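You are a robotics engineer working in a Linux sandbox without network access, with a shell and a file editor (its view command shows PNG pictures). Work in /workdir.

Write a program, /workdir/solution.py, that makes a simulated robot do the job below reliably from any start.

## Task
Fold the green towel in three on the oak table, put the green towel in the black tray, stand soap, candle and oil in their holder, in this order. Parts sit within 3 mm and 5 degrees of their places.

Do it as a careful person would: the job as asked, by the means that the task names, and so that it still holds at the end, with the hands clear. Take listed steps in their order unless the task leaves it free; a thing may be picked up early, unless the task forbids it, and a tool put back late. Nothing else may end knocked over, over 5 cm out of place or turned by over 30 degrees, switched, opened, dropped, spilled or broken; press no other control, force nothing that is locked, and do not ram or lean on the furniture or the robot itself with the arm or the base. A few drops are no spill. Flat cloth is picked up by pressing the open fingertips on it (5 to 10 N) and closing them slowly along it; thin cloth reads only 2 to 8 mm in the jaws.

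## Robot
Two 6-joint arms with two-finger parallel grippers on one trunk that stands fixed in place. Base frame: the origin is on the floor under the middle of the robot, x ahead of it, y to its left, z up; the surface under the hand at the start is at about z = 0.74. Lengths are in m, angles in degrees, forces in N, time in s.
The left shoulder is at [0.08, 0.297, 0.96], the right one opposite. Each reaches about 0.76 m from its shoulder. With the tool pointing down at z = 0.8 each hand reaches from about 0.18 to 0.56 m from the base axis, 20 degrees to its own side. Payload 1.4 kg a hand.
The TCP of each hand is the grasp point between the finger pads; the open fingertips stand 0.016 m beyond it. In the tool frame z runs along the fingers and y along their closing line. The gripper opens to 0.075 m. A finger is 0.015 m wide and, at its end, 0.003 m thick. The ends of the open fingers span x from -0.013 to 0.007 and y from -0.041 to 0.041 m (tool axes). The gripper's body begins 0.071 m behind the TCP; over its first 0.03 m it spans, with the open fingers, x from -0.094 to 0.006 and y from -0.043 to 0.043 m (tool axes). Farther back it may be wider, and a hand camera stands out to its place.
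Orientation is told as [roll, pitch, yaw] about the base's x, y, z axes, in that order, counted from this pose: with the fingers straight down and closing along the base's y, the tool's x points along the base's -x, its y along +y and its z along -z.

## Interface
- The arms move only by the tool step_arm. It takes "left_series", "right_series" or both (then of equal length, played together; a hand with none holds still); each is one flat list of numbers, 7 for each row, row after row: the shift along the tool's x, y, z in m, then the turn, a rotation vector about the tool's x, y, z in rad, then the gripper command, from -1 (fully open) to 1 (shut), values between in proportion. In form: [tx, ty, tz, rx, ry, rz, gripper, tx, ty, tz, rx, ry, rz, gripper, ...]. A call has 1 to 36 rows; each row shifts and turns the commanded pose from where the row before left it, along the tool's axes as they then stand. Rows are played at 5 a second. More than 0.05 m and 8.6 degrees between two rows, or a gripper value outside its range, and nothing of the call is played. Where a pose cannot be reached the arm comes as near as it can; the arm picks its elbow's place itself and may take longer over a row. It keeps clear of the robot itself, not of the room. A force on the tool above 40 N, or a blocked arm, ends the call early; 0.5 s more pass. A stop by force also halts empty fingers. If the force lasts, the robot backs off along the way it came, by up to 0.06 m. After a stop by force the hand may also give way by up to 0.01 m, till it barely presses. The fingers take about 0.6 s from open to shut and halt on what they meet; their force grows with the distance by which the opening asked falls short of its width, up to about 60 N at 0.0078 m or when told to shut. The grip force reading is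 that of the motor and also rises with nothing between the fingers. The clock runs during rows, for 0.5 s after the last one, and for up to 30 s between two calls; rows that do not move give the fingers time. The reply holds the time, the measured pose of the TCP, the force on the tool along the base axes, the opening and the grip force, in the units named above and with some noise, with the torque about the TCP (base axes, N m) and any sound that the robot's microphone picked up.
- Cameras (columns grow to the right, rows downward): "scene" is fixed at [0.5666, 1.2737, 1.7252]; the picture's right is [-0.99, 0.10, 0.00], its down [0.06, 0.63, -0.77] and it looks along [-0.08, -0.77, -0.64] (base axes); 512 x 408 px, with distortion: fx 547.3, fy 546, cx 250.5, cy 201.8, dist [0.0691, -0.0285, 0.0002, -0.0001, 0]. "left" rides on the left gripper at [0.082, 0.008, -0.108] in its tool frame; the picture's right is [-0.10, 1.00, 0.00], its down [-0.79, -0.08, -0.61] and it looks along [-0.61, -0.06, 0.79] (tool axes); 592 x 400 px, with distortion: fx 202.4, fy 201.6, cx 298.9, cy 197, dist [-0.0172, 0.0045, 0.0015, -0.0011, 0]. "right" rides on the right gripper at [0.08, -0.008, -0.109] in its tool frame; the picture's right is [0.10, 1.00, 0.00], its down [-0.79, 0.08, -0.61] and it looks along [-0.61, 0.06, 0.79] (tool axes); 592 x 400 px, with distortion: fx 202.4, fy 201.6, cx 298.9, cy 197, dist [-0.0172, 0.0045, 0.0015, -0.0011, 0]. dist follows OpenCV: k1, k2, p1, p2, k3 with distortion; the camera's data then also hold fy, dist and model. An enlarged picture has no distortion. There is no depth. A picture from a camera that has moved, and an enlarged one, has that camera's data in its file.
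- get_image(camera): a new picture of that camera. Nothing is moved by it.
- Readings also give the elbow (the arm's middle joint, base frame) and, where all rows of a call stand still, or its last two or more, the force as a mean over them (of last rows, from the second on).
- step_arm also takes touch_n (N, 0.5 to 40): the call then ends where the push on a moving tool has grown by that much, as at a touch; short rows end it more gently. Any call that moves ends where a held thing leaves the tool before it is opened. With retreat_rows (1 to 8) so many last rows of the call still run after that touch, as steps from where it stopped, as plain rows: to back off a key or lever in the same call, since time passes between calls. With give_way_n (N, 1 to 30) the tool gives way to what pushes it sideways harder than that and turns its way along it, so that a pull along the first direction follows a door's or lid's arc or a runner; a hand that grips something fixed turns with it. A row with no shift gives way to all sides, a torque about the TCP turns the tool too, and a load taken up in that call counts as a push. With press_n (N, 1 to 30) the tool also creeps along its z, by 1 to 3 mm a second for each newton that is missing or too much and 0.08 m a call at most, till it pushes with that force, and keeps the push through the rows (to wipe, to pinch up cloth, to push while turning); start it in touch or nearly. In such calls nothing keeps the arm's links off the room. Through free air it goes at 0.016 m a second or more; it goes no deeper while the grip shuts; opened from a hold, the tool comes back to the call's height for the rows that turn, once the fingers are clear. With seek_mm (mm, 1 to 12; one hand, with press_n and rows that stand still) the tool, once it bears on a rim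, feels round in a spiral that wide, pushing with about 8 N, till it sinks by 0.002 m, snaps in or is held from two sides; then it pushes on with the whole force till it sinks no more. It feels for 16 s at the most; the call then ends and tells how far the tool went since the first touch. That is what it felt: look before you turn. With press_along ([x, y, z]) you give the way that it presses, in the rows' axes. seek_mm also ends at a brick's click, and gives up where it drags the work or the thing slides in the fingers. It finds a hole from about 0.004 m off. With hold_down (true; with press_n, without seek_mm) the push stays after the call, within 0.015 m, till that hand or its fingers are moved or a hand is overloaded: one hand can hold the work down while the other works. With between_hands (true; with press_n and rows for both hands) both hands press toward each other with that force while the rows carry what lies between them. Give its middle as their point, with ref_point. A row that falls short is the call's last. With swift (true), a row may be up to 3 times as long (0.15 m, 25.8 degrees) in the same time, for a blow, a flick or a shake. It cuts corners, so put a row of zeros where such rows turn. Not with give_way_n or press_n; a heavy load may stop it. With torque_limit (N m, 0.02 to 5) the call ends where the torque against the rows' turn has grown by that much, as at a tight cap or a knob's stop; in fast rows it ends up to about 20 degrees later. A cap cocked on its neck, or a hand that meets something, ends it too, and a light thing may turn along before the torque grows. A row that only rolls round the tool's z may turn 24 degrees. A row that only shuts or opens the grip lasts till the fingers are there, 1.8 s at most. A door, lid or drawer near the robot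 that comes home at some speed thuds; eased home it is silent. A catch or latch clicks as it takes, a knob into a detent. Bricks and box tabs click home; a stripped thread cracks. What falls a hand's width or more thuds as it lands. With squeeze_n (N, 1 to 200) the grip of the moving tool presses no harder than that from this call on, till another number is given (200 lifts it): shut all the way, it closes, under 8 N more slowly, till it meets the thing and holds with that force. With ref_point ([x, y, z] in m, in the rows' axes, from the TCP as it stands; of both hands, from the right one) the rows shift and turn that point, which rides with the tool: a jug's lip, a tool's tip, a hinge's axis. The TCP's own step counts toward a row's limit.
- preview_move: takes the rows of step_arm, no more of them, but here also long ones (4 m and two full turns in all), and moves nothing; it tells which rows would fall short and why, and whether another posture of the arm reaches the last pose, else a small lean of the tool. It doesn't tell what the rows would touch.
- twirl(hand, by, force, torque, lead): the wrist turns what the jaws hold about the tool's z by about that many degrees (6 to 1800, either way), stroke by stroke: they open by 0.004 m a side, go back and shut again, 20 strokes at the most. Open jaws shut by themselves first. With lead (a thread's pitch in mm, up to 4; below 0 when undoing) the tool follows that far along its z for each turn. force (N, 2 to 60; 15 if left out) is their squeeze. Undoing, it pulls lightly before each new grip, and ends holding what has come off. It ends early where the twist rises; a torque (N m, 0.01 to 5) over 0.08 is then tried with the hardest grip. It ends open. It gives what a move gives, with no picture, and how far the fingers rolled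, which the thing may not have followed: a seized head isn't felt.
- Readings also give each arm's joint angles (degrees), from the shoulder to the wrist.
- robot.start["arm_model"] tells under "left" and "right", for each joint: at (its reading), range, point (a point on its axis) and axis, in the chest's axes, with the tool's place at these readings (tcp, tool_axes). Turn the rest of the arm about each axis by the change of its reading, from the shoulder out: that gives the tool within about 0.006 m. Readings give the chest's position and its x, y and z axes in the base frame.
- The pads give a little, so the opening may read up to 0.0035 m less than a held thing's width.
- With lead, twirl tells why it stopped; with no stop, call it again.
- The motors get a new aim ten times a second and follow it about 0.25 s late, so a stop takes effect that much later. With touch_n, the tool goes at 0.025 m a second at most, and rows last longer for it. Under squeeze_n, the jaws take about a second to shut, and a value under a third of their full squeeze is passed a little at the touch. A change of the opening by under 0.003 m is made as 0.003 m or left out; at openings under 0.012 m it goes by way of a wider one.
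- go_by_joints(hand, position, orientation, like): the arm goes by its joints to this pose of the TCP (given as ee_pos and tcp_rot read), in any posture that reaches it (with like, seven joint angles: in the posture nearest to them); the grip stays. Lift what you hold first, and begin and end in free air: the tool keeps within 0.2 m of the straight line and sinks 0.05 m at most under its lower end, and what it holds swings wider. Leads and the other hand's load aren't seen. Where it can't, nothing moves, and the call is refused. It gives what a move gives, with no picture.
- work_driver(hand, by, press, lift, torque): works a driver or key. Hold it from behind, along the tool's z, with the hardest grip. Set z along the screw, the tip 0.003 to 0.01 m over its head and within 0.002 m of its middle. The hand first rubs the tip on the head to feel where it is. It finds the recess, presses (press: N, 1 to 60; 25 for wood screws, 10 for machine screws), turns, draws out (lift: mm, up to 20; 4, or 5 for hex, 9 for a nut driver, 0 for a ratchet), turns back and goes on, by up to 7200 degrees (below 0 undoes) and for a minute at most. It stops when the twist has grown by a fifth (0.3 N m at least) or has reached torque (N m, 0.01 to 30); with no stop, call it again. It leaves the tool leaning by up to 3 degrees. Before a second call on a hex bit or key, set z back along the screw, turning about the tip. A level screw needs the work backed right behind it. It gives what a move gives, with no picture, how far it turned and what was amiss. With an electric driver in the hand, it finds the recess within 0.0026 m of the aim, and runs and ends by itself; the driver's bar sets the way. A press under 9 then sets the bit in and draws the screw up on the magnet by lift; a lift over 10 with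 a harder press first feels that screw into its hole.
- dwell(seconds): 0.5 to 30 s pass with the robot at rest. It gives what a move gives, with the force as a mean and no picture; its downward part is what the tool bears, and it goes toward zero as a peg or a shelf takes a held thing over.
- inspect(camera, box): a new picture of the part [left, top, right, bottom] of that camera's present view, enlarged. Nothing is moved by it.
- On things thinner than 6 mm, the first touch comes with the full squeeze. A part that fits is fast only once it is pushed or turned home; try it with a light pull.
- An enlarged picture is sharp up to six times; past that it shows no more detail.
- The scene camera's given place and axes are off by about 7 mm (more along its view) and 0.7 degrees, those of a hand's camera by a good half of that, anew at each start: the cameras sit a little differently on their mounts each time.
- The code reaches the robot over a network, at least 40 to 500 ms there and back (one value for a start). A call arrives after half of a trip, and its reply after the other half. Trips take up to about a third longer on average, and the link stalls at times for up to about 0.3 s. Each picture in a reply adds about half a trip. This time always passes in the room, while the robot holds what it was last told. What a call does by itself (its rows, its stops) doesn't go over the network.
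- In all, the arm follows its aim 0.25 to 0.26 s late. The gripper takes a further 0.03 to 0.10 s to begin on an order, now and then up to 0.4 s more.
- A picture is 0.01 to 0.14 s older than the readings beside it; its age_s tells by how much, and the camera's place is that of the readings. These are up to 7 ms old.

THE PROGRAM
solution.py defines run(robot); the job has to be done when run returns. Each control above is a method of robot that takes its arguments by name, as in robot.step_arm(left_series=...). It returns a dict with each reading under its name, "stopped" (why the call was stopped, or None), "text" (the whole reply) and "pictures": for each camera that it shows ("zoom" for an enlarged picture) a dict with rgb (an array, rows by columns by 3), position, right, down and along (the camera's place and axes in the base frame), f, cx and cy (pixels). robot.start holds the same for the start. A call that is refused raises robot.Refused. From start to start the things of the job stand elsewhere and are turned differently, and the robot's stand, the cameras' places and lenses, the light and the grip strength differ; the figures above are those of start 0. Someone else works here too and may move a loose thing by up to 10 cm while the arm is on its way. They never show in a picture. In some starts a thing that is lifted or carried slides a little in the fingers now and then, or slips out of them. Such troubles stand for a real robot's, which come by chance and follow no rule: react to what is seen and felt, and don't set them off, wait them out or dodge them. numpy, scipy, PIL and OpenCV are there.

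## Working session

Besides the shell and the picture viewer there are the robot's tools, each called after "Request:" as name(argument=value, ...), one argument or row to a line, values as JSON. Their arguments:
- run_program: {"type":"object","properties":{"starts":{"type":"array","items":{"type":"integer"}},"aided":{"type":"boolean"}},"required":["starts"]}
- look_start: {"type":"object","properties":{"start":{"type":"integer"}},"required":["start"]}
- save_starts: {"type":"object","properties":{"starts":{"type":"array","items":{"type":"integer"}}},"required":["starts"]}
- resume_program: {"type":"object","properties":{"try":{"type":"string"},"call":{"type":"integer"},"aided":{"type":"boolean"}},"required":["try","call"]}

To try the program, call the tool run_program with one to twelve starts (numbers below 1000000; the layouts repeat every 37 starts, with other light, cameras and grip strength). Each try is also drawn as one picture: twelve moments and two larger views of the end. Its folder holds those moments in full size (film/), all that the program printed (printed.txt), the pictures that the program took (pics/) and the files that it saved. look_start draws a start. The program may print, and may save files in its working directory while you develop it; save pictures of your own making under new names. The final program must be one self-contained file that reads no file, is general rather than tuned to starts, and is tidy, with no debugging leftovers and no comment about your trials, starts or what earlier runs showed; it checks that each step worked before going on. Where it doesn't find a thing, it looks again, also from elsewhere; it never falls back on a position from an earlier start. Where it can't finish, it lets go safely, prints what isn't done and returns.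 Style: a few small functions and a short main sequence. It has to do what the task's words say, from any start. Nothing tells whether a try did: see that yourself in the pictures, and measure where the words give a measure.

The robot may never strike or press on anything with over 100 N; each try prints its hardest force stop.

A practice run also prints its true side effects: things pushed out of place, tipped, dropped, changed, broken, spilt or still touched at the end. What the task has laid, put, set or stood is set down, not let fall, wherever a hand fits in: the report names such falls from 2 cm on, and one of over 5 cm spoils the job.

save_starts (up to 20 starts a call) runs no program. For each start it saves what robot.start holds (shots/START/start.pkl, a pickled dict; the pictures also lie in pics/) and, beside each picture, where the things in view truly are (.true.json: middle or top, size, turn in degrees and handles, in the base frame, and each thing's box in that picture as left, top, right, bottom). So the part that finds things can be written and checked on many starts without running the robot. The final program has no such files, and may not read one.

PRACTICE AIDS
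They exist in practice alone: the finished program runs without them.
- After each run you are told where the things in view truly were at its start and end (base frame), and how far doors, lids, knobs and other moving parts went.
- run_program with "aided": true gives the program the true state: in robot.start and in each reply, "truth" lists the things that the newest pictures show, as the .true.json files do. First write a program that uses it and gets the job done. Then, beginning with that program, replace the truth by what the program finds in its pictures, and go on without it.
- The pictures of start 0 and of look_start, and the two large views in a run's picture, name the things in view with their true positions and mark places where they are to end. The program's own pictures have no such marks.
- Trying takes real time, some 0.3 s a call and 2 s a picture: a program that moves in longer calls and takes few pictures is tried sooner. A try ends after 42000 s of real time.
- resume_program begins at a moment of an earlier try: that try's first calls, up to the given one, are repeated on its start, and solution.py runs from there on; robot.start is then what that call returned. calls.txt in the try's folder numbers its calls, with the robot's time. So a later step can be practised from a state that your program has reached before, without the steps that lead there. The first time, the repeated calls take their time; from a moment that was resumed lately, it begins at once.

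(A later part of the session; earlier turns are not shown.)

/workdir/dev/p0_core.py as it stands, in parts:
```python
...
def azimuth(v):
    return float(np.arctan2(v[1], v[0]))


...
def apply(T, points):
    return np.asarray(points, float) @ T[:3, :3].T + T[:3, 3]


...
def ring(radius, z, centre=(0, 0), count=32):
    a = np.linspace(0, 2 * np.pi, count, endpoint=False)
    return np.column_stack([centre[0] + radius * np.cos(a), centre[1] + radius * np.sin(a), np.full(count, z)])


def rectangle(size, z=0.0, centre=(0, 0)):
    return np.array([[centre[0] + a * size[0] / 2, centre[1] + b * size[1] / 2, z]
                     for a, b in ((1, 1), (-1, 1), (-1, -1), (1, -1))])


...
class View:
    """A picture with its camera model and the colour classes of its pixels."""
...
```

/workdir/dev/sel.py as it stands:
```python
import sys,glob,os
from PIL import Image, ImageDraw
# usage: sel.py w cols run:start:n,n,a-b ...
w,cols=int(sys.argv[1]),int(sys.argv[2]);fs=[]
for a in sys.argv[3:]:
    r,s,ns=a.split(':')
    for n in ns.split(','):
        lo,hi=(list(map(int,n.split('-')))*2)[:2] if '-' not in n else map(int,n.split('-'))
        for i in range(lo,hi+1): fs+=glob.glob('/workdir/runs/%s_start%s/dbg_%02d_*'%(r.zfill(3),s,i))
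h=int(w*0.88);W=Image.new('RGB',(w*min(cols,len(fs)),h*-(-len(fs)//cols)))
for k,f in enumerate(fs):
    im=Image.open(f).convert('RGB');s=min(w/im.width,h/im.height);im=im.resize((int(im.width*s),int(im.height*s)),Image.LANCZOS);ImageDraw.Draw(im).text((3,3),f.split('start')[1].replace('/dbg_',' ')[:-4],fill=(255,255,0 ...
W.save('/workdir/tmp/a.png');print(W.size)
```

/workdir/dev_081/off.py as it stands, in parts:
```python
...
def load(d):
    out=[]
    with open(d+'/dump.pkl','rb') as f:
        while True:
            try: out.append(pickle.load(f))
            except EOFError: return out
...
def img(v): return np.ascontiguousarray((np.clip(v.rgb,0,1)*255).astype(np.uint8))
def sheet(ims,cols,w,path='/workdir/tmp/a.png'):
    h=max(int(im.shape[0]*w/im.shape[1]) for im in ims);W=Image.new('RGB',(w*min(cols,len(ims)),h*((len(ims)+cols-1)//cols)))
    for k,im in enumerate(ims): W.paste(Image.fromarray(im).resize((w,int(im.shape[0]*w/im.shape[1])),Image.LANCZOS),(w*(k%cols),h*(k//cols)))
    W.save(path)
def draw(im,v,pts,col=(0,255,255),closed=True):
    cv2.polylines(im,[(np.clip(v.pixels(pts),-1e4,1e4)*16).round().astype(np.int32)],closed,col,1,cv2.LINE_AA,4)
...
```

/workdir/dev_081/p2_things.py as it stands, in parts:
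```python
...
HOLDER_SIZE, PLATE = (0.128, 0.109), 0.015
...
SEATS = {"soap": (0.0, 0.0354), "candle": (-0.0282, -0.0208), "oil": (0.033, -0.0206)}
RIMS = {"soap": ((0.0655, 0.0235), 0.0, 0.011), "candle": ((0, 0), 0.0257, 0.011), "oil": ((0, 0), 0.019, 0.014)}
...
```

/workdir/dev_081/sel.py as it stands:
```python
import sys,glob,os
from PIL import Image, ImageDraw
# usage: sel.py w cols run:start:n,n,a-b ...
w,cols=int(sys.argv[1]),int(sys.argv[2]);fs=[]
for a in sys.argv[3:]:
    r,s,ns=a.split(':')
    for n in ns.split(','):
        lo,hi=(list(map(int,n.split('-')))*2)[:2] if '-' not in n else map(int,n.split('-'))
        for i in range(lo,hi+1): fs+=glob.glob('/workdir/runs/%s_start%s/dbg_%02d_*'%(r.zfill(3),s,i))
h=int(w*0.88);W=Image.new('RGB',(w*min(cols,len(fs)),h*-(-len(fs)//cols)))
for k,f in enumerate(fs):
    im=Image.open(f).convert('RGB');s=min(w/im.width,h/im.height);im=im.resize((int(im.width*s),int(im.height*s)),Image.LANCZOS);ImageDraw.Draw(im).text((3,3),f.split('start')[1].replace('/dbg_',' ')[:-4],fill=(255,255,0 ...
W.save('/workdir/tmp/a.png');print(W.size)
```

View /workdir/runs/084_start2074/film.png

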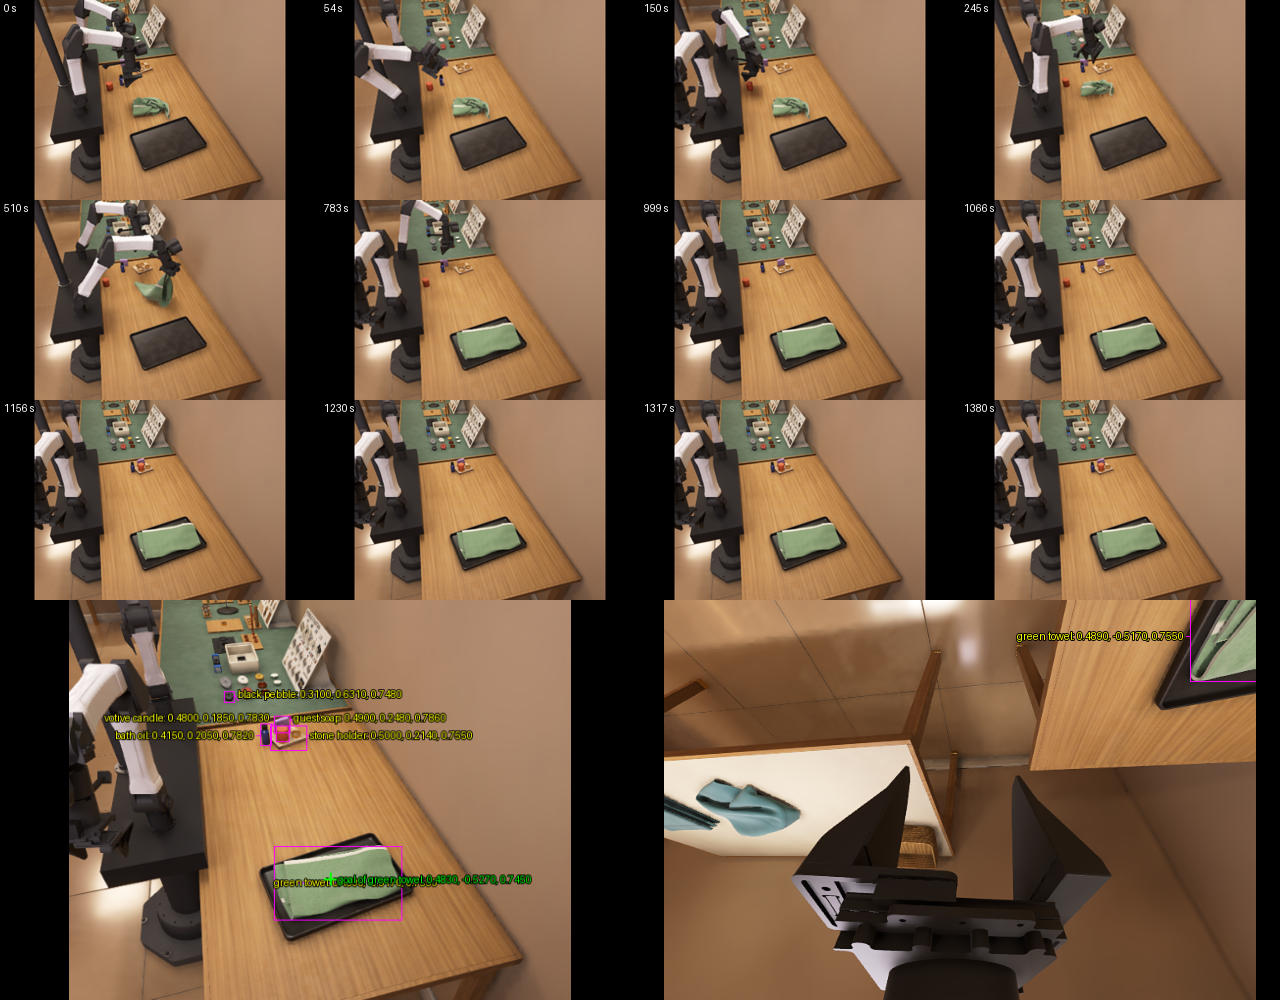

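```bash
cd /workdir; cat dev/p2_things.py; cat dev/off.py; ls runs/084_start2074/pics | sed -n 50,100p | tr '\n' ' '
```

```text
# ---------------------------------------------------------------- rigid things

HOLDER_SIZE, PLATE = (0.128, 0.109), 0.015
ITEMS = ("soap", "candle", "oil")
SEATS = {"soap": (0.0, 0.0354), "candle": (-0.0282, -0.0208), "oil": (0.033, -0.0206)}
RIMS = {"soap": ((0.0655, 0.0235), 0.0, 0.011), "candle": ((0, 0), 0.0257, 0.011), "oil": ((0, 0), 0.019, 0.014)}
LEAST_MATCH = {"tray": 0.64, "holder": 0.68, "soap": 0.56, "candle": 0.66, "oil": 0.5}


class Thing:
    """A rigid thing: the corners of its convex shape, the pose of the middle of its foot, and what stands in it where."""

    def __init__(self, name, shape, size):
        self.name, self.shape, self.size = name, np.vstack(shape), size
        self.T, self.load = None, {}

    @property
    def middle(self):
        return apply(self.T, self.size[2] / 2 * UP)

    @property
    def points(self):
        return apply(self.T, self.shape)

    @cached_property
    def own_skin(self):
        loop = self.shape[cv2.convexHull(self.shape[:, :2].astype(np.float32), returnPoints=False)[:, 0]] * [1, 1, 0]
        points = along_loop(loop, 0.008)[0]
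        walls = [points + z * UP for z in np.arange(self.size[2], 0, -0.015)]
        return np.vstack(walls if self.name == "tray" else walls + [points / 2 + self.size[2] * UP])

    @property
    def skin(self):
        """Points all over its surface."""
        return apply(self.T, self.own_skin)

    def outline(self, view, T=None):
        """The corners of the shape that form its outline in a view."""
        pixels = view.pixels(apply(self.T if T is None else T, self.shape)).astype(np.float32)
        return self.shape[cv2.convexHull(pixels, returnPoints=False)[:, 0]]

    def blot(self, view, T=None):
        """Centre and area of its outline in a view."""
        return hull_middle(view.pixels(apply(self.T if T is None else T, self.shape)))


def rounded(size, radius, z):
    corners = ring(radius, z, count=20) @ turn(np.pi / 20 * UP).T
    return corners + np.sign(corners) * [size[0] / 2 - radius, size[1] / 2 - radius, 0]


def box(size, edge):
    inner = np.array(size[:2]) - 2 * edge
    return [rectangle(inner, 0), rectangle(inner, size[2])] + [
        rectangle(inner + grown, z) for z in (edge, size[2] - edge) for grown in ((2 * edge, 0), (0, 2 * edge))]


def new_things():
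    return {thing.name: thing for thing in (
        Thing("table", [rectangle(TABLE_SIZE)], TABLE_SIZE + (0.0,)),
        Thing("tray", [rounded(TRAY_SIZE, 0.012, z) for z in (0.002, 0.018)], TRAY_SIZE + (0.022,)),
        Thing("holder", [rectangle(HOLDER_SIZE, PLATE)], HOLDER_SIZE + (0.03,)),
        Thing("soap", box((0.0595, 0.0178, 0.06), 0.002), (0.06, 0.018, 0.06)),
        Thing("candle", [ring(0.0227, 0.001), ring(0.0227, 0.053), ring(0.021, 0.055)], (0.046, 0.046, 0.055)),
        Thing("oil", [ring(0.0165, 0), ring(0.0165, 0.058), ring(0.011, 0.084)], (0.033, 0.033, 0.084)))}


def edge_matches(thing, view, reach):
    """Points on the part of a thing's outline that shows, and the picture's edge near each: pixel, normal, strength."""
    points, ways = along_loop(thing.outline(view), max(thing.size) / 25)
    pixels = view.pixels(apply(thing.T, points))
    ahead = view.pixels(apply(thing.T, points + 1e-3 * ways)) - pixels
    normals = np.column_stack([ahead[:, 1], -ahead[:, 0]]) / (np.linalg.norm(ahead, axis=1, keepdims=True) + 1e-9)
    span = np.clip(reach * view.scale(thing.middle), 2, 60)
    offsets = np.arange(-span - 1, span + 1.01, 0.5)
    lines = pixels[:, None] + offsets[:, None] * normals[:, None]
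    values = np.where(view.shows(lines, 1), sample(view.contrast(thing.name), lines), np.nan)
    drop = np.nan_to_num(values[:, :-4] - values[:, 4:])
    best = np.argmax(drop * (1 - 0.5 * (offsets[2:-2] / span) ** 2), axis=1)
    peak = np.maximum(drop, 0) ** 2 * (np.abs(np.arange(drop.shape[1]) - best[:, None]) <= 3)
    found = pixels + normals * ((peak @ offsets[2:-2]) / (peak.sum(1) + 1e-12))[:, None]
    strength, shown = np.clip(drop[np.arange(len(best)), best] / 0.06, 0, 1), np.isfinite(values).all(1)
    return points[shown], found[shown], normals[shown], strength[shown]


def refine(thing, views, reaches, leeway=(0.05, 0.05, 0, 0, 0, 0.5)):
    """Fit a thing's pose to the edges in some views, within a leeway; returns how much of its outline matches."""
    def gaps(x):
        T = frame @ motion(x * leeway) @ start
        return np.concatenate([((view.pixels(apply(T, points)) - found) * normals).sum(1) / max(reach * scale / 4, 0.5)
                               for view, scale, (points, found, normals, _) in zip(views, scales, matches)])

    frame, scales = pose(thing.middle), [view.scale(thing.middle) for view in views]
    start, x = inverse(frame) @ thing.T, np.zeros(6)
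    for reach in reaches:
        matches = [edge_matches(thing, view, reach) for view in views]
        strength = np.concatenate([match[3] for match in matches])
        x = optimize.least_squares(lambda x: np.r_[gaps(x) * strength, x], x, loss="cauchy", max_nfev=12).x
        thing.T = frame @ motion(x * leeway) @ start
    return float(((np.abs(gaps(x)) < 2) * strength).sum() / max(len(strength), 15))


def best_rectangle(view, thing, filling, yaws, step, allowed=None):
    """Score and pose of the rectangle with the clearest edges, among those that a mask fills well."""
    image, best = view.contrast(thing.name), (-np.inf, None)
    a, b = (round(side / 2 / step) for side in thing.size[:2])
    for yaw in yaws:
        grid = plan_grid(upright([0.5, -0.1, TABLE + thing.shape[:, 2].max()], yaw), 0.8 + a * step, step)
        pixels = view.pixels(grid)
        values = np.where(view.shows(pixels), sample(image, pixels), np.nan)
        score = cv2.blur(sample(filling, pixels), (2 * a + 1, 2 * b + 1))
        for axis, half, length in ((1, a, (1, 2 * b + 1)), (0, b, (2 * a + 1, 1))):
            rise = np.nan_to_num(np.roll(values, -1, axis) - np.roll(values, 1, axis))
            rise = cv2.blur(np.clip(rise / 0.12, -1, 1), length)
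            score += (np.roll(rise, half, axis) - np.roll(rise, -half, axis)) / 4
        if allowed is not None:
            score[~allowed(grid)] = -np.inf
        cell = np.unravel_index(np.argmax(score), score.shape)
        best = max(best, (score[cell], upright(at(grid[cell], TABLE), yaw)), key=lambda entry: entry[0])
    return best


def holder_patterns(holder, T, view, points):
    """How pale points level with the holder's top look in a view, with dull and with glinting rims; NaN: not known."""
    def gaps_along_sight(centre, size, height):
        return np.array([outside(pose([*centre, 0]), size, local + (eye - local) * z / (eye[2] - PLATE))
                         for z in np.linspace(0, height, 6)])

    local, eye = apply(inverse(T), points), apply(inverse(T), view.T[:3, 3])
    gaps = gaps_along_sight((0, 0), HOLDER_SIZE, -PLATE)
    patterns = np.float32([np.where(gaps[0] < 0, 1, np.where(np.abs(gaps.min(0) - 0.007) < 0.007, 0.3, np.nan))] * 2)
    for name, (size, radius, height) in RIMS.items():
        gaps = gaps_along_sight(SEATS[name], size, height) - radius
        patterns[:, (gaps.min(0) < 0.001) & (gaps.max(0) > -0.001)] = 0
        patterns[1, np.abs(gaps[-1]) < 0.0015] = 1.7
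    for item in holder.load:
        size, radius, _ = RIMS[item.name]
        patterns[:, gaps_along_sight(SEATS[item.name], size, item.size[2]).min(0) < radius + 0.001] = np.nan
    return patterns


def spot_holder(holder, view, table):
    """Set the holder's pose from the best match of its pattern on the table; returns whether there is one."""
    middle = np.clip(view.on_plane(view.size / 2, TABLE + PLATE), [0.3, -0.5, 0], [0.8, 0.5, 1])
    grid, tile = (plan_grid(pose(at(middle, TABLE + PLATE)), half, 0.004) for half in (0.9, 0.1))
    pixels, places = view.pixels(grid), plan_grid(pose(at(middle, TABLE)), 0.8, 0.004).reshape(-1, 3)
    image = np.where(view.shows(pixels), sample(view.contrast("stone"), pixels), np.nan)
    image = np.float32(np.nan_to_num(image, nan=0.5) + 0.04 * (np.indices(image.shape).sum(0) % 2))
    on_table, best = outside(table.T, TABLE_SIZE, places) < -0.04, 0.35
    for yaw in rad(range(0, 360, 8)) if holder.T is None else azimuth(holder.T[:3, 0]) + rad(range(-48, 49, 8)):
        for pattern in holder_patterns(holder, upright(at(middle, TABLE), yaw), view, tile):
            score = on_table * cv2.matchTemplate(image, np.nan_to_num(pattern), cv2.TM_CCOEFF_NORMED,
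                                                 mask=np.uint8(np.isfinite(pattern))).ravel()
            if score.max() > best:
                best, holder.T = score.max(), upright(places[score.argmax()], yaw)
    return best > 0.35


def fit_holder(holder, view, leeway):
    """Fit the holder's pattern to a view, within a leeway for x, y, z and yaw; returns how alike they are."""
    def moved(x):
        return start @ upright((x * leeway)[:3], x[3] * leeway[3])

    def likeness(x):
        pixels = view.pixels(apply(moved(x), points))
        values = np.vstack([sample(image, pixels), patterns])
        known = view.shows(pixels) & np.isfinite(values).all(0)
        return np.nan_to_num(np.corrcoef(values[:, known])[0, 1:]).max() if known.sum() > 500 else 0

    def cost(x):
        return 0.002 * x @ x - likeness(x)

    random, image, start, x = np.random.default_rng(0), view.contrast("stone"), holder.T, np.zeros(4)
    points = random.uniform([-0.08, -0.07, PLATE], [0.08, 0.07, PLATE], (5000, 3))
    for spread in (1, 0.3):
        patterns = holder_patterns(holder, holder.T, view, apply(holder.T, points))
        guesses = sorted([x, *(x + spread * random.normal(size=(150, 4)))], key=cost)[:5]
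        x = optimize.minimize(cost, x, method="Nelder-Mead", options={"initial_simplex": guesses, "maxfev": 150}).x
        holder.T = moved(x)
    return likeness(x)


def overlap(a, b):
    return (a & b).sum() / max((a | b).sum(), 1)


def spot_item(item, view, table):
    """Set an item's pose from the best patch of its colour on the table; returns whether there is one."""
    mask = view.mask(item.name) & ~view.hidden
    for pixels in blobs(mask, 4):
        middle = view.on_plane(pixels.mean(0), TABLE + item.size[2] / 2)
        area = len(pixels) / view.scale(middle) ** 2
        if outside(table.T, TABLE_SIZE, middle) < 0 and (0.00003 if item.name == "oil" else 0.0005) < area < 0.008:
            item.T = max((upright(at(middle, TABLE), yaw) for yaw in rad(range(0, 180 if item.name == "soap" else 1, 10))),
                         key=lambda T: overlap(view.cover(apply(T, item.shape)), mask))
            return True
    return False


def lying(item, place, yaw):
    """The pose in which an item lies on the table with its middle at a place and its top toward an azimuth."""
    return upright(at(place, TABLE), yaw + np.pi / 2) @ pose([0, item.size[2] / 2, item.size[1] / 2], turn([np.pi / 2, 0, 0]))


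def stands(item):
    return item.T[2, 2] > 0.999 and abs(item.T[2, 3] - TABLE) < 0.001


def top_shows(item, view):
    """How much of the place where an item's top should be has its colour in a view."""
    top = item.shape[item.shape[:, 2] > item.size[2] - 0.003]
    where = view.cover(apply(item.T, np.vstack([top, top - 0.015 * UP]))) & ~view.hidden
    colour = view.mask("black") & ~view.mask("oil") if item.name == "oil" else view.mask(item.name)
    return colour[where].sum() / max(where.sum(), 50)


def wick_shows(candle, view):
    """Up to one if a view shows the candle's wick where it should be, down to minus one if it does not, zero if it cannot."""
    wick, red = apply(candle.T, [[0, 0, 0.058], [0, 0, 0.062]]), np.uint8(np.clip(5 + 200 * view.smooth[0], 0, 255))
    width = 0.003 * view.scale(wick[0])
    where = view.cover(wick, width)
    if unit(view.T[:3, 3] - wick[0]) @ candle.T[:3, 2] < -0.1 or view.hidden[where].any():
        return 0
    mark = np.abs(red / cv2.medianBlur(red, 2 * int(width) + 3) - 1)[where].max(initial=0)
    return np.clip((mark - 0.1) / 0.07, -1, 1)


def fit_fallen(item, views, way):
    """Fit an item that may stand, have fallen over, most likely along some way, or lean on something."""
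    middle, fits = item.middle, []
    poses = [upright(at(middle, TABLE), yaw) for yaw in rad(range(0, 180 if item.name == "soap" else 1, 30))]
    for item.T in poses + [lying(item, middle, yaw) for yaw in rad(range(0, 360, 30))]:
        for free in (0, 1):
            share = refine(item, views, (0.03, 0.015, 0.008, 0.005), (0.05, 0.05, 0.02 * free, 0.5 * free, 0.5 * free, 0.5))
            share += sum(0.06 * wick_shows(item, view) for view in views if item.name == "candle")
            fits.append((share - 0.12 * free + 0.3 * top_shows(item, views[0]) + 0.05 * item.T[:3, 2] @ (way + UP), item.T))
    item.T = max(fits, key=lambda entry: entry[0])[1]
    return max(fit[0] for fit in fits)


def spot_tray(tray, view, table):
    """Set the tray's pose from its dark rectangle on the table; returns whether it shows."""
    score, T = best_rectangle(view, tray, view.mask("black") * 0.6, rad(np.arange(-90, 90, 6)), 0.01,
                              lambda grid: outside(table.T, TABLE_SIZE, grid) < -0.1)
    if score > 0.55:
        tray.T = T
    return score > 0.55


def sharpen(thing, view, doubt=0.0):
    """Fit a roughly known thing to a close view whose height may be in some doubt; returns how well it matches, at best one."""
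    if thing.name == "holder":
        share = fit_holder(thing, view, (0.006, 0.006, doubt, 0.08))
    else:
        reaches = (0.04, 0.02, 0.012) if thing.name == "tray" else (0.03, 0.015, 0.007, 0.003)
        share = refine(thing, [view], reaches, (0.05, 0.05, doubt, 0, 0, 0.5))
    if doubt:
        thing.T = pose(view.on_plane(view.pixels(thing.T[:3, 3])), thing.T[:3, :3])
    return share
# offline helpers
import glob
exec(''.join(open(f).read() for f in sorted(glob.glob('/workdir/dev/p[0-9]_*.py'))))
import pickle,json,time,sys
from PIL import Image
np.set_printoptions(precision=3,suppress=True,linewidth=220)
NAMES={'table':'oak table','tray':'black tray','holder':'stone holder','soap':'guest soap','candle':'votive candle','oil':'bath oil','towel':'green towel'}
def load(d):
    out=[]
    with open(d+'/dump.pkl','rb') as f:
        while True:
            try: out.append(pickle.load(f))
            except EOFError: return out
class Fake:
    def __init__(s,start): s.start=start
def img(v): return np.ascontiguousarray((np.clip(v.rgb,0,1)*255).astype(np.uint8))
def sheet(ims,cols,w,path='/workdir/tmp/a.png'):
    h=max(int(im.shape[0]*w/im.shape[1]) for im in ims);W=Image.new('RGB',(w*min(cols,len(ims)),h*((len(ims)+cols-1)//cols)))
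    for k,im in enumerate(ims): W.paste(Image.fromarray(im).resize((w,int(im.shape[0]*w/im.shape[1])),Image.LANCZOS),(w*(k%cols),h*(k//cols)))
    W.save(path)
def draw(im,v,pts,col=(0,255,255),closed=True):
    cv2.polylines(im,[(np.clip(v.pixels(pts),-1e4,1e4)*16).round().astype(np.int32)],closed,col,1,cv2.LINE_AA,4)
def true_things(truth):
    th=new_things();tr={t['name']:t for t in truth}
    for n,t in th.items():
        k=tr.get(NAMES[n]) or (tr.get('guest tray') if n=='tray' else None)
        if k: t.T=upright(at(k.get('centre',k.get('top')),TABLE),rad(k['yaw']+(90 if n in('table','tray') else 0)))
    return th
def picture(f):
    p=json.load(open(f[:-4]+'.json'));p['rgb']=np.asarray(Image.open(f).convert('RGB'));return p
def fake_cell(st): return Cell(Fake(pickle.load(open(f'/workdir/shots/{st}/start.pkl','rb'))))
def run_cell(d,tag='cal'):
    s=pickle.load(open(f'{d}/state_{tag}.pkl','rb')); c=Cell(Fake(s['start']))
    for cam,e in zip((c.left,c.right,c.scene),s['errors']): cam.errors=e
    for k,T in s['things'].items(): c.things[k].T=T
    return c
609_left.png 610_left.json 610_left.png 611_zoom.json 611_zoom.png 613_scene.json 613_scene.png 614_zoom.json 614_zoom.png 615_scene.json 615_scene.png 616_zoom.json 616_zoom.png 618_left.json 618_left.png 619_left.json 619_left.png 620_zoom.json 620_zoom.png 622_scene.json 622_scene.png 623_zoom.json 623_zoom.png 625_left.json 625_left.png 626_zoom.json 626_zoom.png 630_left.json 630_left.png 633_left.json 633_left.png 634_left.json 634_left.png 635_zoom.json 635_zoom.png 642_left.json 642_left.png 643_zoom.json 643_zoom.png 645_scene.json 645_scene.png 646_zoom.json 646_zoom.png 647_zoom.json 647_zoom.png 649_left.json 649_left.png 650_zoom.json 650_zoom.png 654_left.json 654_left.png 
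```

```bash
cd /workdir; sed -n '/PLAN oil/,/STATE fail call 93/p' runs/084_start2074/log.txt | cut -c1-250; grep -l 'views.pkl' dev/t*.py; cat dev/t66.py dev/t67.py dev/t68.py | head -120
```

```text
PLAN oil left tilt 10 0.033 0.89
  #84 t=1139/124 L19 [0.339 0.22  0.855] w74.9 F[0 1 1]    
pick 0.8 [-0.6  2.9]
  #87 t=1141/126 L4 [0.338 0.222 0.789] w57.7 F[0 1 2]    
  #88 t=1142/127 L2 [0.338 0.222 0.784] w57.7 F[0 0 2]    
  #89 t=1144/129 L3 [0.338 0.222 0.784] w31.5 F[0 0 0] {'squeeze_n': 30}   
  #91 t=1146/131 L2 [0.337 0.222 0.798] w31.5 F[ 0  0 -3]    
  #92 t=1149/134 L14 [0.449 0.205 0.88 ] w0.3 F[ 1 -1  1]  stopped in row 7 (left hand): the held thing left the tool; the commanded pose is now the measured one  
Trouble: a move was stopped: stopped in row 7 (left hand): the held thing left the tool; the commanded pose is now the measured one
FAILED a move was stopped: stopped in row 7 (left hand): the held thing left the tool; the commanded pose is now the measured one ['do_item', 'stand_in_holder', 'bring', 'move']
  #93 t=1151/135 L4 [0.449 0.205 0.88 ] w74.9 F[-1  0  0] R4 [ 0.015 -0.527  1.029] w74.9 F[1 0 0] {'squeeze_n': 200}   
STATE fail call 93
dev/t18.py
dev/t29.py
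dev/t30.py
dev/t31.py
dev/t42.py
dev/t44.py
dev/t48.py
dev/t55.py
dev/t63.py
exec(open('/workdir/dev/replay.py').read())
cell=replay_cell('/workdir/runs/076_start2052'); r=cell.robot
th=pickle.load(open('/workdir/tmp/s2052.pkl','rb'))
for k,T in th.items(): cell.things[k].T=T
soap,candle,oil=cell.items; H=th['holder']
for it in (soap,candle): cell.seated[it]=pose([*SEATS[it.name],PLATE])
def get(n,cam,whole=None):
    r.seek(n); return cam.zoom(whole,[[0,0,0]]) if whole else cam.look()
s=get(424,cell.scene); l=get(421,cell.left); l2=get(438,cell.left)
views={'424':s,'426':get(426,cell.scene,s),'427':get(427,cell.scene,s),'421':l,'422':get(422,cell.left,l),'438':l2,'444':get(444,cell.left)}
for mode in ('none','colour','shape','both'):
    for n,v in views.items():
        if not hasattr(v,'h0'): v.h0=v.hidden
        R,G,B=v.smooth
        v.hidden=v.h0|((B>G)&(mode in('colour','both')))|(v.cover(oil.points,0.004*v.scale(oil.middle))&(mode in ('shape','both')))
        cell.holder.T=H; ok=spot_holder(cell.holder,v,cell.table); e1=(cell.holder.T-H)[:2,3]*1000
        sh=sharpen(cell.holder,v)
        print(mode,n,ok,e1.round(),round(sh,2),((cell.holder.T-H)[:2,3]*1000).round(1),np.degrees(turn_between(H,cell.holder.T))[2].round(1))
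print()
for n,v in views.items():
    cell.holder.T=H; v.hidden=v.h0|hidden_by_load(cell,cell.holder,v)
    ok=spot_holder(cell.holder,v,cell.table); e1=(cell.holder.T-H)[:2,3]*1000
    sh=sharpen(cell.holder,v)
    print('load',n,ok,e1.round(),round(sh,2),((cell.holder.T-H)[:2,3]*1000).round(1),np.degrees(turn_between(H,cell.holder.T))[2].round(1))
cell.holder.T=H; cell.lane=pose([0.45,-0.2,TABLE])
t=time.time(); tr=way_aside(cell,oil,False); print('aside',tr and (tr.cost,tr.arm.name),time.time()-t)
t=time.time(); tr=way_round(cell,oil); print('round',tr and (tr.cost,tr.arm.name),time.time()-t)
exec(open('/workdir/dev/replay.py').read())
cell=replay_cell('/workdir/runs/076_start2052'); r=cell.robot
th=pickle.load(open('/workdir/tmp/s2052.pkl','rb'))
for k,T in th.items(): cell.things[k].T=T
soap,candle,oil=cell.items; H=th['holder']; cell.lane=pose([0.45,-0.2,TABLE])
for it in (soap,candle): cell.seated[it]=pose([*SEATS[it.name],PLATE])
for h in (0.044,0.036,0.03,0.024,0.018):
    GRIP_HEIGHT['oil']=h
    for spare in (0.025,0.012):
        t=time.time(); hs=best_holds(cell,cell.left,oil,oil.T,spare); print(h,spare,{k[0]:round(v.cost,1) for k,v in hs.items()},round(time.time()-t,2))
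    if best_holds(cell,cell.left,oil,oil.T,0.025):
        t=time.time(); tr=way_aside(cell,oil,False); print('aside',tr and (tr.cost,tr.arm.name),time.time()-t)
        t=time.time(); tr=way_round(cell,oil); print('round',tr and (tr.cost,tr.arm.name),time.time()-t)
import glob,re,collections,numpy as np
rows=collections.defaultdict(list)
for f in sorted(glob.glob('/workdir/runs/0[4-7]*/log.txt')):
    last={}
    for l in open(f):
        if not l.startswith('  #'): continue
        p=re.search(r"'press_n': (\d+)",l)
        for m in re.finditer(r"([LR])(\d+) \[([^\]]*)\] w([\d.]+) F\[([^\]]*)\]",l):
            z=float(m[3].split()[2]); F=int(m[5].split()[2])
            if p and m[1] in last: rows[int(p[1]),int(m[2])].append((round(1000*(last[m[1]]-z)),F,f.split('/')[3]))
            last[m[1]]=z
for k,v in sorted(rows.items()):
    d=np.array([x[:2] for x in v]); print(k,len(v),'sink pct',np.percentile(d[:,0],[1,5,25,50,95]),'F pct',np.percentile(d[:,1],[1,5,25,50,95]))
print(collections.Counter(x[2] for x in rows[4,15] if 9<x[0]<15 and x[1]<2))
print([x for x in rows[3,22] if x[0]<15 and x[1]<2])
```

```bash
cd /workdir; cat > dev/t71.py <<'E'
exec(open('/workdir/dev/off.py').read())
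def views(d):
    out=[]
    with open(d+'/views.pkl','rb') as f:
        while True:
            try: out.append(pickle.load(f))
            except EOFError: return out
E
cat dev/t63.py | head -40; sed -n 120,275p dev/p0_core.py
```

```text
exec(open('/workdir/dev/off.py').read())
ims=[]
with open('/workdir/runs/071_start204/views.pkl','rb') as f:
    while True:
        try: d=pickle.load(f)
        except EOFError: break
        if d['name'] in('oil',):
            im=cv2.imdecode(d['jpg'],1); v=View.__new__(View); v.T,v.f,v.c,v.dist=d['T'],d['f'],d['c'],np.zeros(5)
            t=new_things()['oil']; t.T=d['things']['oil']; draw(im,v,apply(t.T,t.outline(v))); ims.append(im); print(t.T[:3,3],d['raw'])
ims.append(np.asarray(Image.open('/workdir/shots/204/pics/000_scene.png').convert('RGB')))
sheet(ims,3,400)


# ---------------------------------------------------------------- kinematics

UPPER_ARM, FOREARM, WRIST_DROP = 0.264, 0.25224, 0.074
WRIST = np.array([-0.044, 0.0, -0.1663])
FOREARM_KINK = rad(13.76)
JOINT_RANGE = rad([[-140, -60, 26, -88, -88, -118], [140, 118, 146, 88, 88, 118]])


def joints_for(shoulder, T, offsets=0.0):
    """Joint angles for a tool pose, and the degrees left to the nearest limit (below zero: out of reach)."""
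    w = apply(T, WRIST) - shoulder
    swing = azimuth(w)
    M = turn(-swing * UP) @ T[:3, :3]
    pitch = np.arctan2(-M[0, 2], -M[2, 2])
    r = np.hypot(w[0], w[1]) - 0.02 + WRIST_DROP * np.sin(pitch)
    h = w[2] + WRIST_DROP * np.cos(pitch)
    c = (r * r + h * h - UPPER_ARM ** 2 - FOREARM ** 2) / (2 * UPPER_ARM * FOREARM)
    bend = np.arccos(np.clip(c, -1, 1))
    lift = np.arctan2(r, h) - np.arctan2(FOREARM * np.sin(bend), UPPER_ARM + FOREARM * np.cos(bend))
    q = np.array([swing, lift, bend, wrap(np.pi + pitch - lift - bend - FOREARM_KINK),
                  np.arcsin(np.clip(M[1, 2], -1, 1)), np.arctan2(-M[1, 0], M[1, 1])])
    slack = np.degrees(min((q - offsets - JOINT_RANGE[0]).min(), (JOINT_RANGE[1] - q + offsets).min()))
    return q, slack - 100 * max(abs(c) - 1, 0)


def pose_for(shoulder, q):
    pitch = q[1] + q[2] + q[3] + FOREARM_KINK - np.pi
    r = 0.02 + UPPER_ARM * np.sin(q[1]) + FOREARM * np.sin(q[1] + q[2]) - WRIST_DROP * np.sin(pitch)
    h = UPPER_ARM * np.cos(q[1]) + FOREARM * np.cos(q[1] + q[2]) - WRIST_DROP * np.cos(pitch)
    R = turn(q[0] * UP) @ turn([0, pitch, 0]) @ turn([q[4], 0, 0]) @ turn(q[5] * UP) @ DOWN
    return pose(shoulder + r * heading(q[0]) + h * UP - R @ WRIST, R)


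# ---------------------------------------------------------------- pictures

WOOD = np.array([1.0, 0.72, 0.42])


def pose_of_picture(picture):
    axes = np.column_stack([picture[key] for key in ("right", "down", "along")])
    return pose(picture["position"], Rotation.from_matrix(axes).as_matrix())


class View:
    """A picture with its camera model and the colour classes of its pixels."""

    def __init__(self, picture, gains=1.0):
        self.rgb = (picture["rgb"] * (np.ones(3) * gains / 255)).astype(np.float32)
        self.size = np.array(self.rgb.shape[1::-1])
        self.stated = self.T = pose_of_picture(picture)
        self.f = np.array([picture["f"], picture.get("fy", picture["f"])], float)
        self.c = np.array([picture["cx"], picture["cy"]], float)
        self.dist = np.array(picture.get("dist", np.zeros(5)), float)
        self.hidden = np.zeros(self.rgb.shape[:2], bool)

    def pixels(self, points, T=None):
        local = apply(inverse(self.T if T is None else T), points)
        x, y = np.moveaxis(local[..., :2] / np.maximum(local[..., 2:], 1e-3), -1, 0)
        k1, k2, p1, p2, k3 = self.dist
        r2 = np.minimum(x * x + y * y, 4.0)
        gain = 1 + r2 * (k1 + r2 * (k2 + r2 * k3))
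        near = r2 < 4.0
        u = x * gain + near * (2 * p1 * x * y + p2 * (r2 + 2 * x * x))
        v = y * gain + near * (2 * p2 * x * y + p1 * (r2 + 2 * y * y))
        return np.stack([u, v], -1) * self.f + self.c

    def rays(self, pixels):
        plain = (np.asarray(pixels, float) - self.c) / self.f
        flat = cv2.undistortPoints(plain.reshape(-1, 1, 2), np.eye(3), self.dist).reshape(plain.shape)
        return np.concatenate([flat, np.ones_like(flat[..., :1])], -1) @ self.T[:3, :3].T

    def on_plane(self, pixels, z=TABLE):
        rays = self.rays(pixels)
        return self.T[:3, 3] + rays * (z - self.T[2, 3]) / np.minimum(rays[..., 2:], -1e-3)

    def shows(self, pixels, border=0):
        return np.all((pixels >= border) & (pixels <= self.size - 1 - border), axis=-1)

    def scale(self, point):
        """Pixels per metre at a point."""
        return self.f[0] / max(apply(inverse(self.T), point)[2], 0.02)

    def cover(self, points, border=0):
        """The pixels covered by the convex hull of some points, with a border so many pixels wide."""
        image = np.zeros(self.size[::-1], np.uint8)
        loop = cv2.convexHull(np.clip(self.pixels(points), -1e4, 1e4).round().astype(np.int32))
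        cv2.fillConvexPoly(image, loop, 1)
        cv2.polylines(image, [loop], True, 1, int(np.clip(2 * border, 1, 250)))
        return image > 0

    @cached_property
    def smooth(self):
        return cv2.split(cv2.GaussianBlur(self.rgb, (0, 0), 0.7))

    @cached_property
    def hsv(self):
        return cv2.split(cv2.cvtColor(cv2.merge(self.smooth), cv2.COLOR_RGB2HSV))

    def mask(self, colour):
        h, s, v = self.hsv
        return {"wood": lambda: (h > 26) & (h < 40) & (s > 0.49) & (s < 0.75) & (v > 0.3),
                "bare": lambda: (h > 22) & (h < 42) & (s > 0.46) & (v > 0.2),
                "black": lambda: (v < 0.2) | ((s < 0.4) & (v < 0.62) & ((h < 50) | (s < 0.15))),
                "towel": lambda: (h > 38) & (h < 170) & (np.log(cv2.merge(self.smooth) + 0.02) @ [-0.62, 1, -0.38] > 0.06),
                "hem": lambda: (h > 20) & (h < 70) & (s > 0.1) & (s < 0.46) & (v > 0.3),
                "soap": lambda: (h > 265) & (h < 358) & (s > 0.12) & (s < 0.55) & (v > 0.2),
                "candle": lambda: ((h < 21) | (h > 355)) & (s > 0.58) & (v > 0.25),
                "oil": lambda: (h > 205) & (h < 262) & (s > 0.35) & (v > 0.12)}[colour]()

    def contrast(self, name):
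        """An image in which the named thing is brighter than what lies round it; what is hidden is left out."""
        r, g, b = self.smooth
        image = {"table": lambda: r - b, "tray": lambda: b - r, "holder": lambda: b, "stone": lambda: b / (g + 0.1),
                 "soap": lambda: np.clip(3 * (b - g) / (r + g + b + 0.1), -0.15, 0.12),
                 "candle": lambda: np.clip((r - 1.5 * g) / (r + g + 0.1), -0.03, 0.2),
                 "oil": lambda: np.clip((b - 0.42 * r) / (r + b + 0.04) + np.maximum(0.5 - r / np.median(r), 0), -0.03, 0.35),
                 }[name]()
        return np.where(self.hidden, np.nan, image)


def sample(image, pixels):
    """Values of an image at pixels, zero outside of it."""
    pixels = np.clip(pixels, -1e4, 1e4).astype(np.float32)
    grid = pixels if pixels.ndim == 3 else pixels[None]
    values = cv2.remap(np.asarray(image, np.float32), grid, None, cv2.INTER_LINEAR)
    return values if pixels.ndim == 3 else values[0]


def plan_grid(T, half, step):
    """A square grid of points in the x-y plane of a pose; columns run along its x."""
    line = np.arange(-round(half / step), round(half / step) + 1) * step
    x, y = np.meshgrid(line, line)
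    return apply(T, np.stack([x, y, 0 * x], -1))


def white_balance(picture):
    """Gains that give the oak its usual colour in this camera."""
    view = View(picture)
    colours = sample(view.rgb, view.pixels(plan_grid(pose([0.53, -0.1, TABLE]), 0.25, 0.005))).reshape(-1, 3)
    oak = colours[(colours[:, 0] > 1.5 * colours[:, 2]) & (colours[:, 0] > 1.15 * colours[:, 1]) & (colours[:, 0] > 0.3)]
    return WOOD / np.median(oak / oak[:, :1], axis=0) if len(oak) > 50 else np.ones(3)


def blobs(mask, least):
    """Pixel lists of a mask's connected parts, the largest first."""
    count, labels, stats, _ = cv2.connectedComponentsWithStats(mask.astype(np.uint8))
    order = sorted(range(1, count), key=lambda i: -stats[i, cv2.CC_STAT_AREA])
    return [np.argwhere(labels == i)[:, ::-1].astype(float) for i in order if stats[i, cv2.CC_STAT_AREA] >= least]


def hull_middle(pixels):
    """Centre and area of the convex hull of some pixels."""
    m = cv2.moments(cv2.convexHull((pixels - pixels[0]).astype(np.float32)))
    return pixels[0] + np.array([m["m10"], m["m01"]]) / max(m["m00"], 1e-9), m["m00"]
```

```bash
cd /workdir; python dev/sel.py 420 4 084:2074:613,614,615,616,618,619,620,622,623,625,626,630,633,634,635,642; ls runs/084_start2074/pics/*.png | xargs -n1 basename | tr '\n' ' '
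```

```text
565_scene.png 566_zoom.png 567_scene.png 568_zoom.png 570_left.png 571_left.png 572_zoom.png 574_scene.png 575_zoom.png 576_scene.png 577_zoom.png 579_left.png 580_left.png 581_zoom.png 583_scene.png 584_zoom.png 586_left.png 587_zoom.png 591_left.png 594_left.png 604_scene.png 605_zoom.png 606_scene.png 607_zoom.png 609_left.png 610_left.png 611_zoom.png 613_scene.png 614_zoom.png 615_scene.png 616_zoom.png 618_left.png 619_left.png 620_zoom.png 622_scene.png 623_zoom.png 625_left.png 626_zoom.png 630_left.png 633_left.png 634_left.png 635_zoom.png 642_left.png 643_zoom.png 645_scene.png 646_zoom.png 647_zoom.png 649_left.png 650_zoom.png 654_left.png 659_scene.png 660_zoom.png 661_scene.png 662_zoom.png 664_left.png 665_left.png 666_zoom.png 668_scene.png 669_zoom.png 670_zoom.png 671_zoom.png 672_zoom.png 673_zoom.png 674_zoom.png 675_zoom.png 676_zoom.png 677_zoom.png 678_zoom.png 679_zoom.png 680_zoom.png 681_zoom.png 683_left.png 684_zoom.png 686_left.png 687_zoom.png 689_left.png 690_zoom.png 692_left.png 693_zoom.png 696_right.png 697_zoom.png 699_right.png 700_zoom.png 702_right.png 703_zoom.png 705_right.png 706_zoom.png 708_right.png 709_zoom.png 711_right.png 712_zoom.png 716_scene.png 717_zoom.png 718_scene.png 719_zoom.png 721_left.png 722_left.png 723_zoom.png 725_scene.png 726_zoom.png 727_zoom.png 728_zoom.png 729_zoom.png 730_zoom.png 731_zoom.png 732_zoom.png 733_zoom.png 734_zoom.png 735_zoom.png 736_zoom.png 737_zoom.png 738_zoom.png 740_left.png 741_zoom.png 743_left.png 744_zoom.png 746_left.png 747_zoom.png 749_left.png 750_zoom.png 753_right.png 754_zoom.png 756_right.png 757_zoom.png 759_right.png 760_zoom.png 762_right.png 763_zoom.png 765_right.png 766_zoom.png 768_right.png 769_zoom.png 772_scene.png 773_zoom.png 774_scene.png 775_zoom.png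 777_left.png 778_left.png 779_zoom.png 781_scene.png 782_zoom.png 783_zoom.png 784_zoom.png 785_zoom.png 786_zoom.png 787_zoom.png 788_zoom.png 789_zoom.png 790_zoom.png 791_zoom.png 792_zoom.png 793_zoom.png 794_zoom.png 796_left.png 797_zoom.png 799_left.png 800_zoom.png 802_left.png 803_zoom.png 805_left.png 806_zoom.png 809_right.png 810_zoom.png 812_right.png 813_zoom.png 815_right.png 816_zoom.png 818_right.png 819_zoom.png 821_right.png 822_zoom.png 824_right.png 825_zoom.png 828_scene.png Traceback (most recent call last):
    fh = fp.fileno()
         ^^^^^^^^^
AttributeError: '_idat' object has no attribute 'fileno'

During handling of the above exception, another exception occurred:

Traceback (most recent call last):
  File "/workdir/dev/sel.py", line 13, in <module>
    W.save('/workdir/tmp/a.png');print(W.size)
    ~~~~~~^^^^^^^^^^^^^^^^^^^^^^
ValueError: cannot write empty image
```

```bash
cd /workdir; cat dev/sel.py; cat > dev/t71.py <<'E'
exec(open('/workdir/dev/off.py').read())
def dumps(d):
    out=[]
    with open(d+'/views.pkl','rb') as f:
        while True:
            try: out.append(pickle.load(f))
            except EOFError: return out
def view_of(d):
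    v=View.__new__(View); v.T,v.f,v.c,v.dist=d['T'],d['f'],d['c'],np.zeros(5); v.rgb=cv2.imdecode(d['jpg'],1).astype(np.float32)/255
    v.size=np.array(v.rgb.shape[1::-1]); v.hidden=np.unpackbits(d['hidden'])[:v.size.prod()].reshape(v.rgb.shape[:2])>0; return v
def fit_picture(v,T):
    im=img(v); im[v.hidden]//=2
    for l in [rectangle(HOLDER_SIZE,PLATE)]+[rectangle(s, PLATE + h, SEATS[n]) if not r else ring(r, PLATE + h, SEATS[n]) for n, (s, r, h) in RIMS.items()]: draw(im,v,apply(T,l))
    return im
E
cat > dev/t72.py <<'E'
exec(open('/workdir/dev/t71.py').read())
D=[d for d in dumps('/workdir/runs/084_start2074') if d['name']=='holder']
ims=[]
for d in D[3:19]:
    T=d['things']['holder']; print(d['tag'],T[:2,3],np.degrees(azimuth(T[:3,0])).round(1)); ims.append(fit_picture(view_of(d),T))
sheet(ims,4,420)
E
python dev/t72.py
```

```text
import sys,glob,os
from PIL import Image, ImageDraw
# usage: sel.py w cols run:start:n,n,a-b ...
w,cols=int(sys.argv[1]),int(sys.argv[2]);fs=[]
for a in sys.argv[3:]:
    r,s,ns=a.split(':')
    for n in ns.split(','):
        lo,hi=(list(map(int,n.split('-')))*2)[:2] if '-' not in n else map(int,n.split('-'))
        for i in range(lo,hi+1): fs+=glob.glob('/workdir/runs/%s_start%s/dbg_%02d_*'%(r.zfill(3),s,i))
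h=int(w*0.88);W=Image.new('RGB',(w*min(cols,len(fs)),h*-(-len(fs)//cols)))
for k,f in enumerate(fs):
    im=Image.open(f).convert('RGB');s=min(w/im.width,h/im.height);im=im.resize((int(im.width*s),int(im.height*s)),Image.LANCZOS);ImageDraw.Draw(im).text((3,3),f.split('start')[1].replace('/dbg_',' ')[:-4],fill=(255,255,0));W.paste(im,(w*(k%cols),h*(k//cols)))
W.save('/workdir/tmp/a.png');print(W.size)
find [0.503 0.225] 19.5
find [0.454 0.272] 76.9
find [0.513 0.242] -8.5
find [0.503 0.221] 24.5
find [ 0.486 -0.434] 48.8
find [0.503 0.221] 24.9
find [ 0.608 -0.531] 3.3
find [ 0.447 -0.739] -10.2
find [ 0.514 -0.472] 4.8
find [ 0.414 -0.502] 8.3
find [ 0.421 -0.503] 7.9
find [ 0.617 -0.55 ] 29.8
find [0.473 0.235] -4.8
find [ 0.633 -0.55 ] 9.8
find [ 0.607 -0.551] -4.8
find [ 0.621 -0.464] -11.0
```

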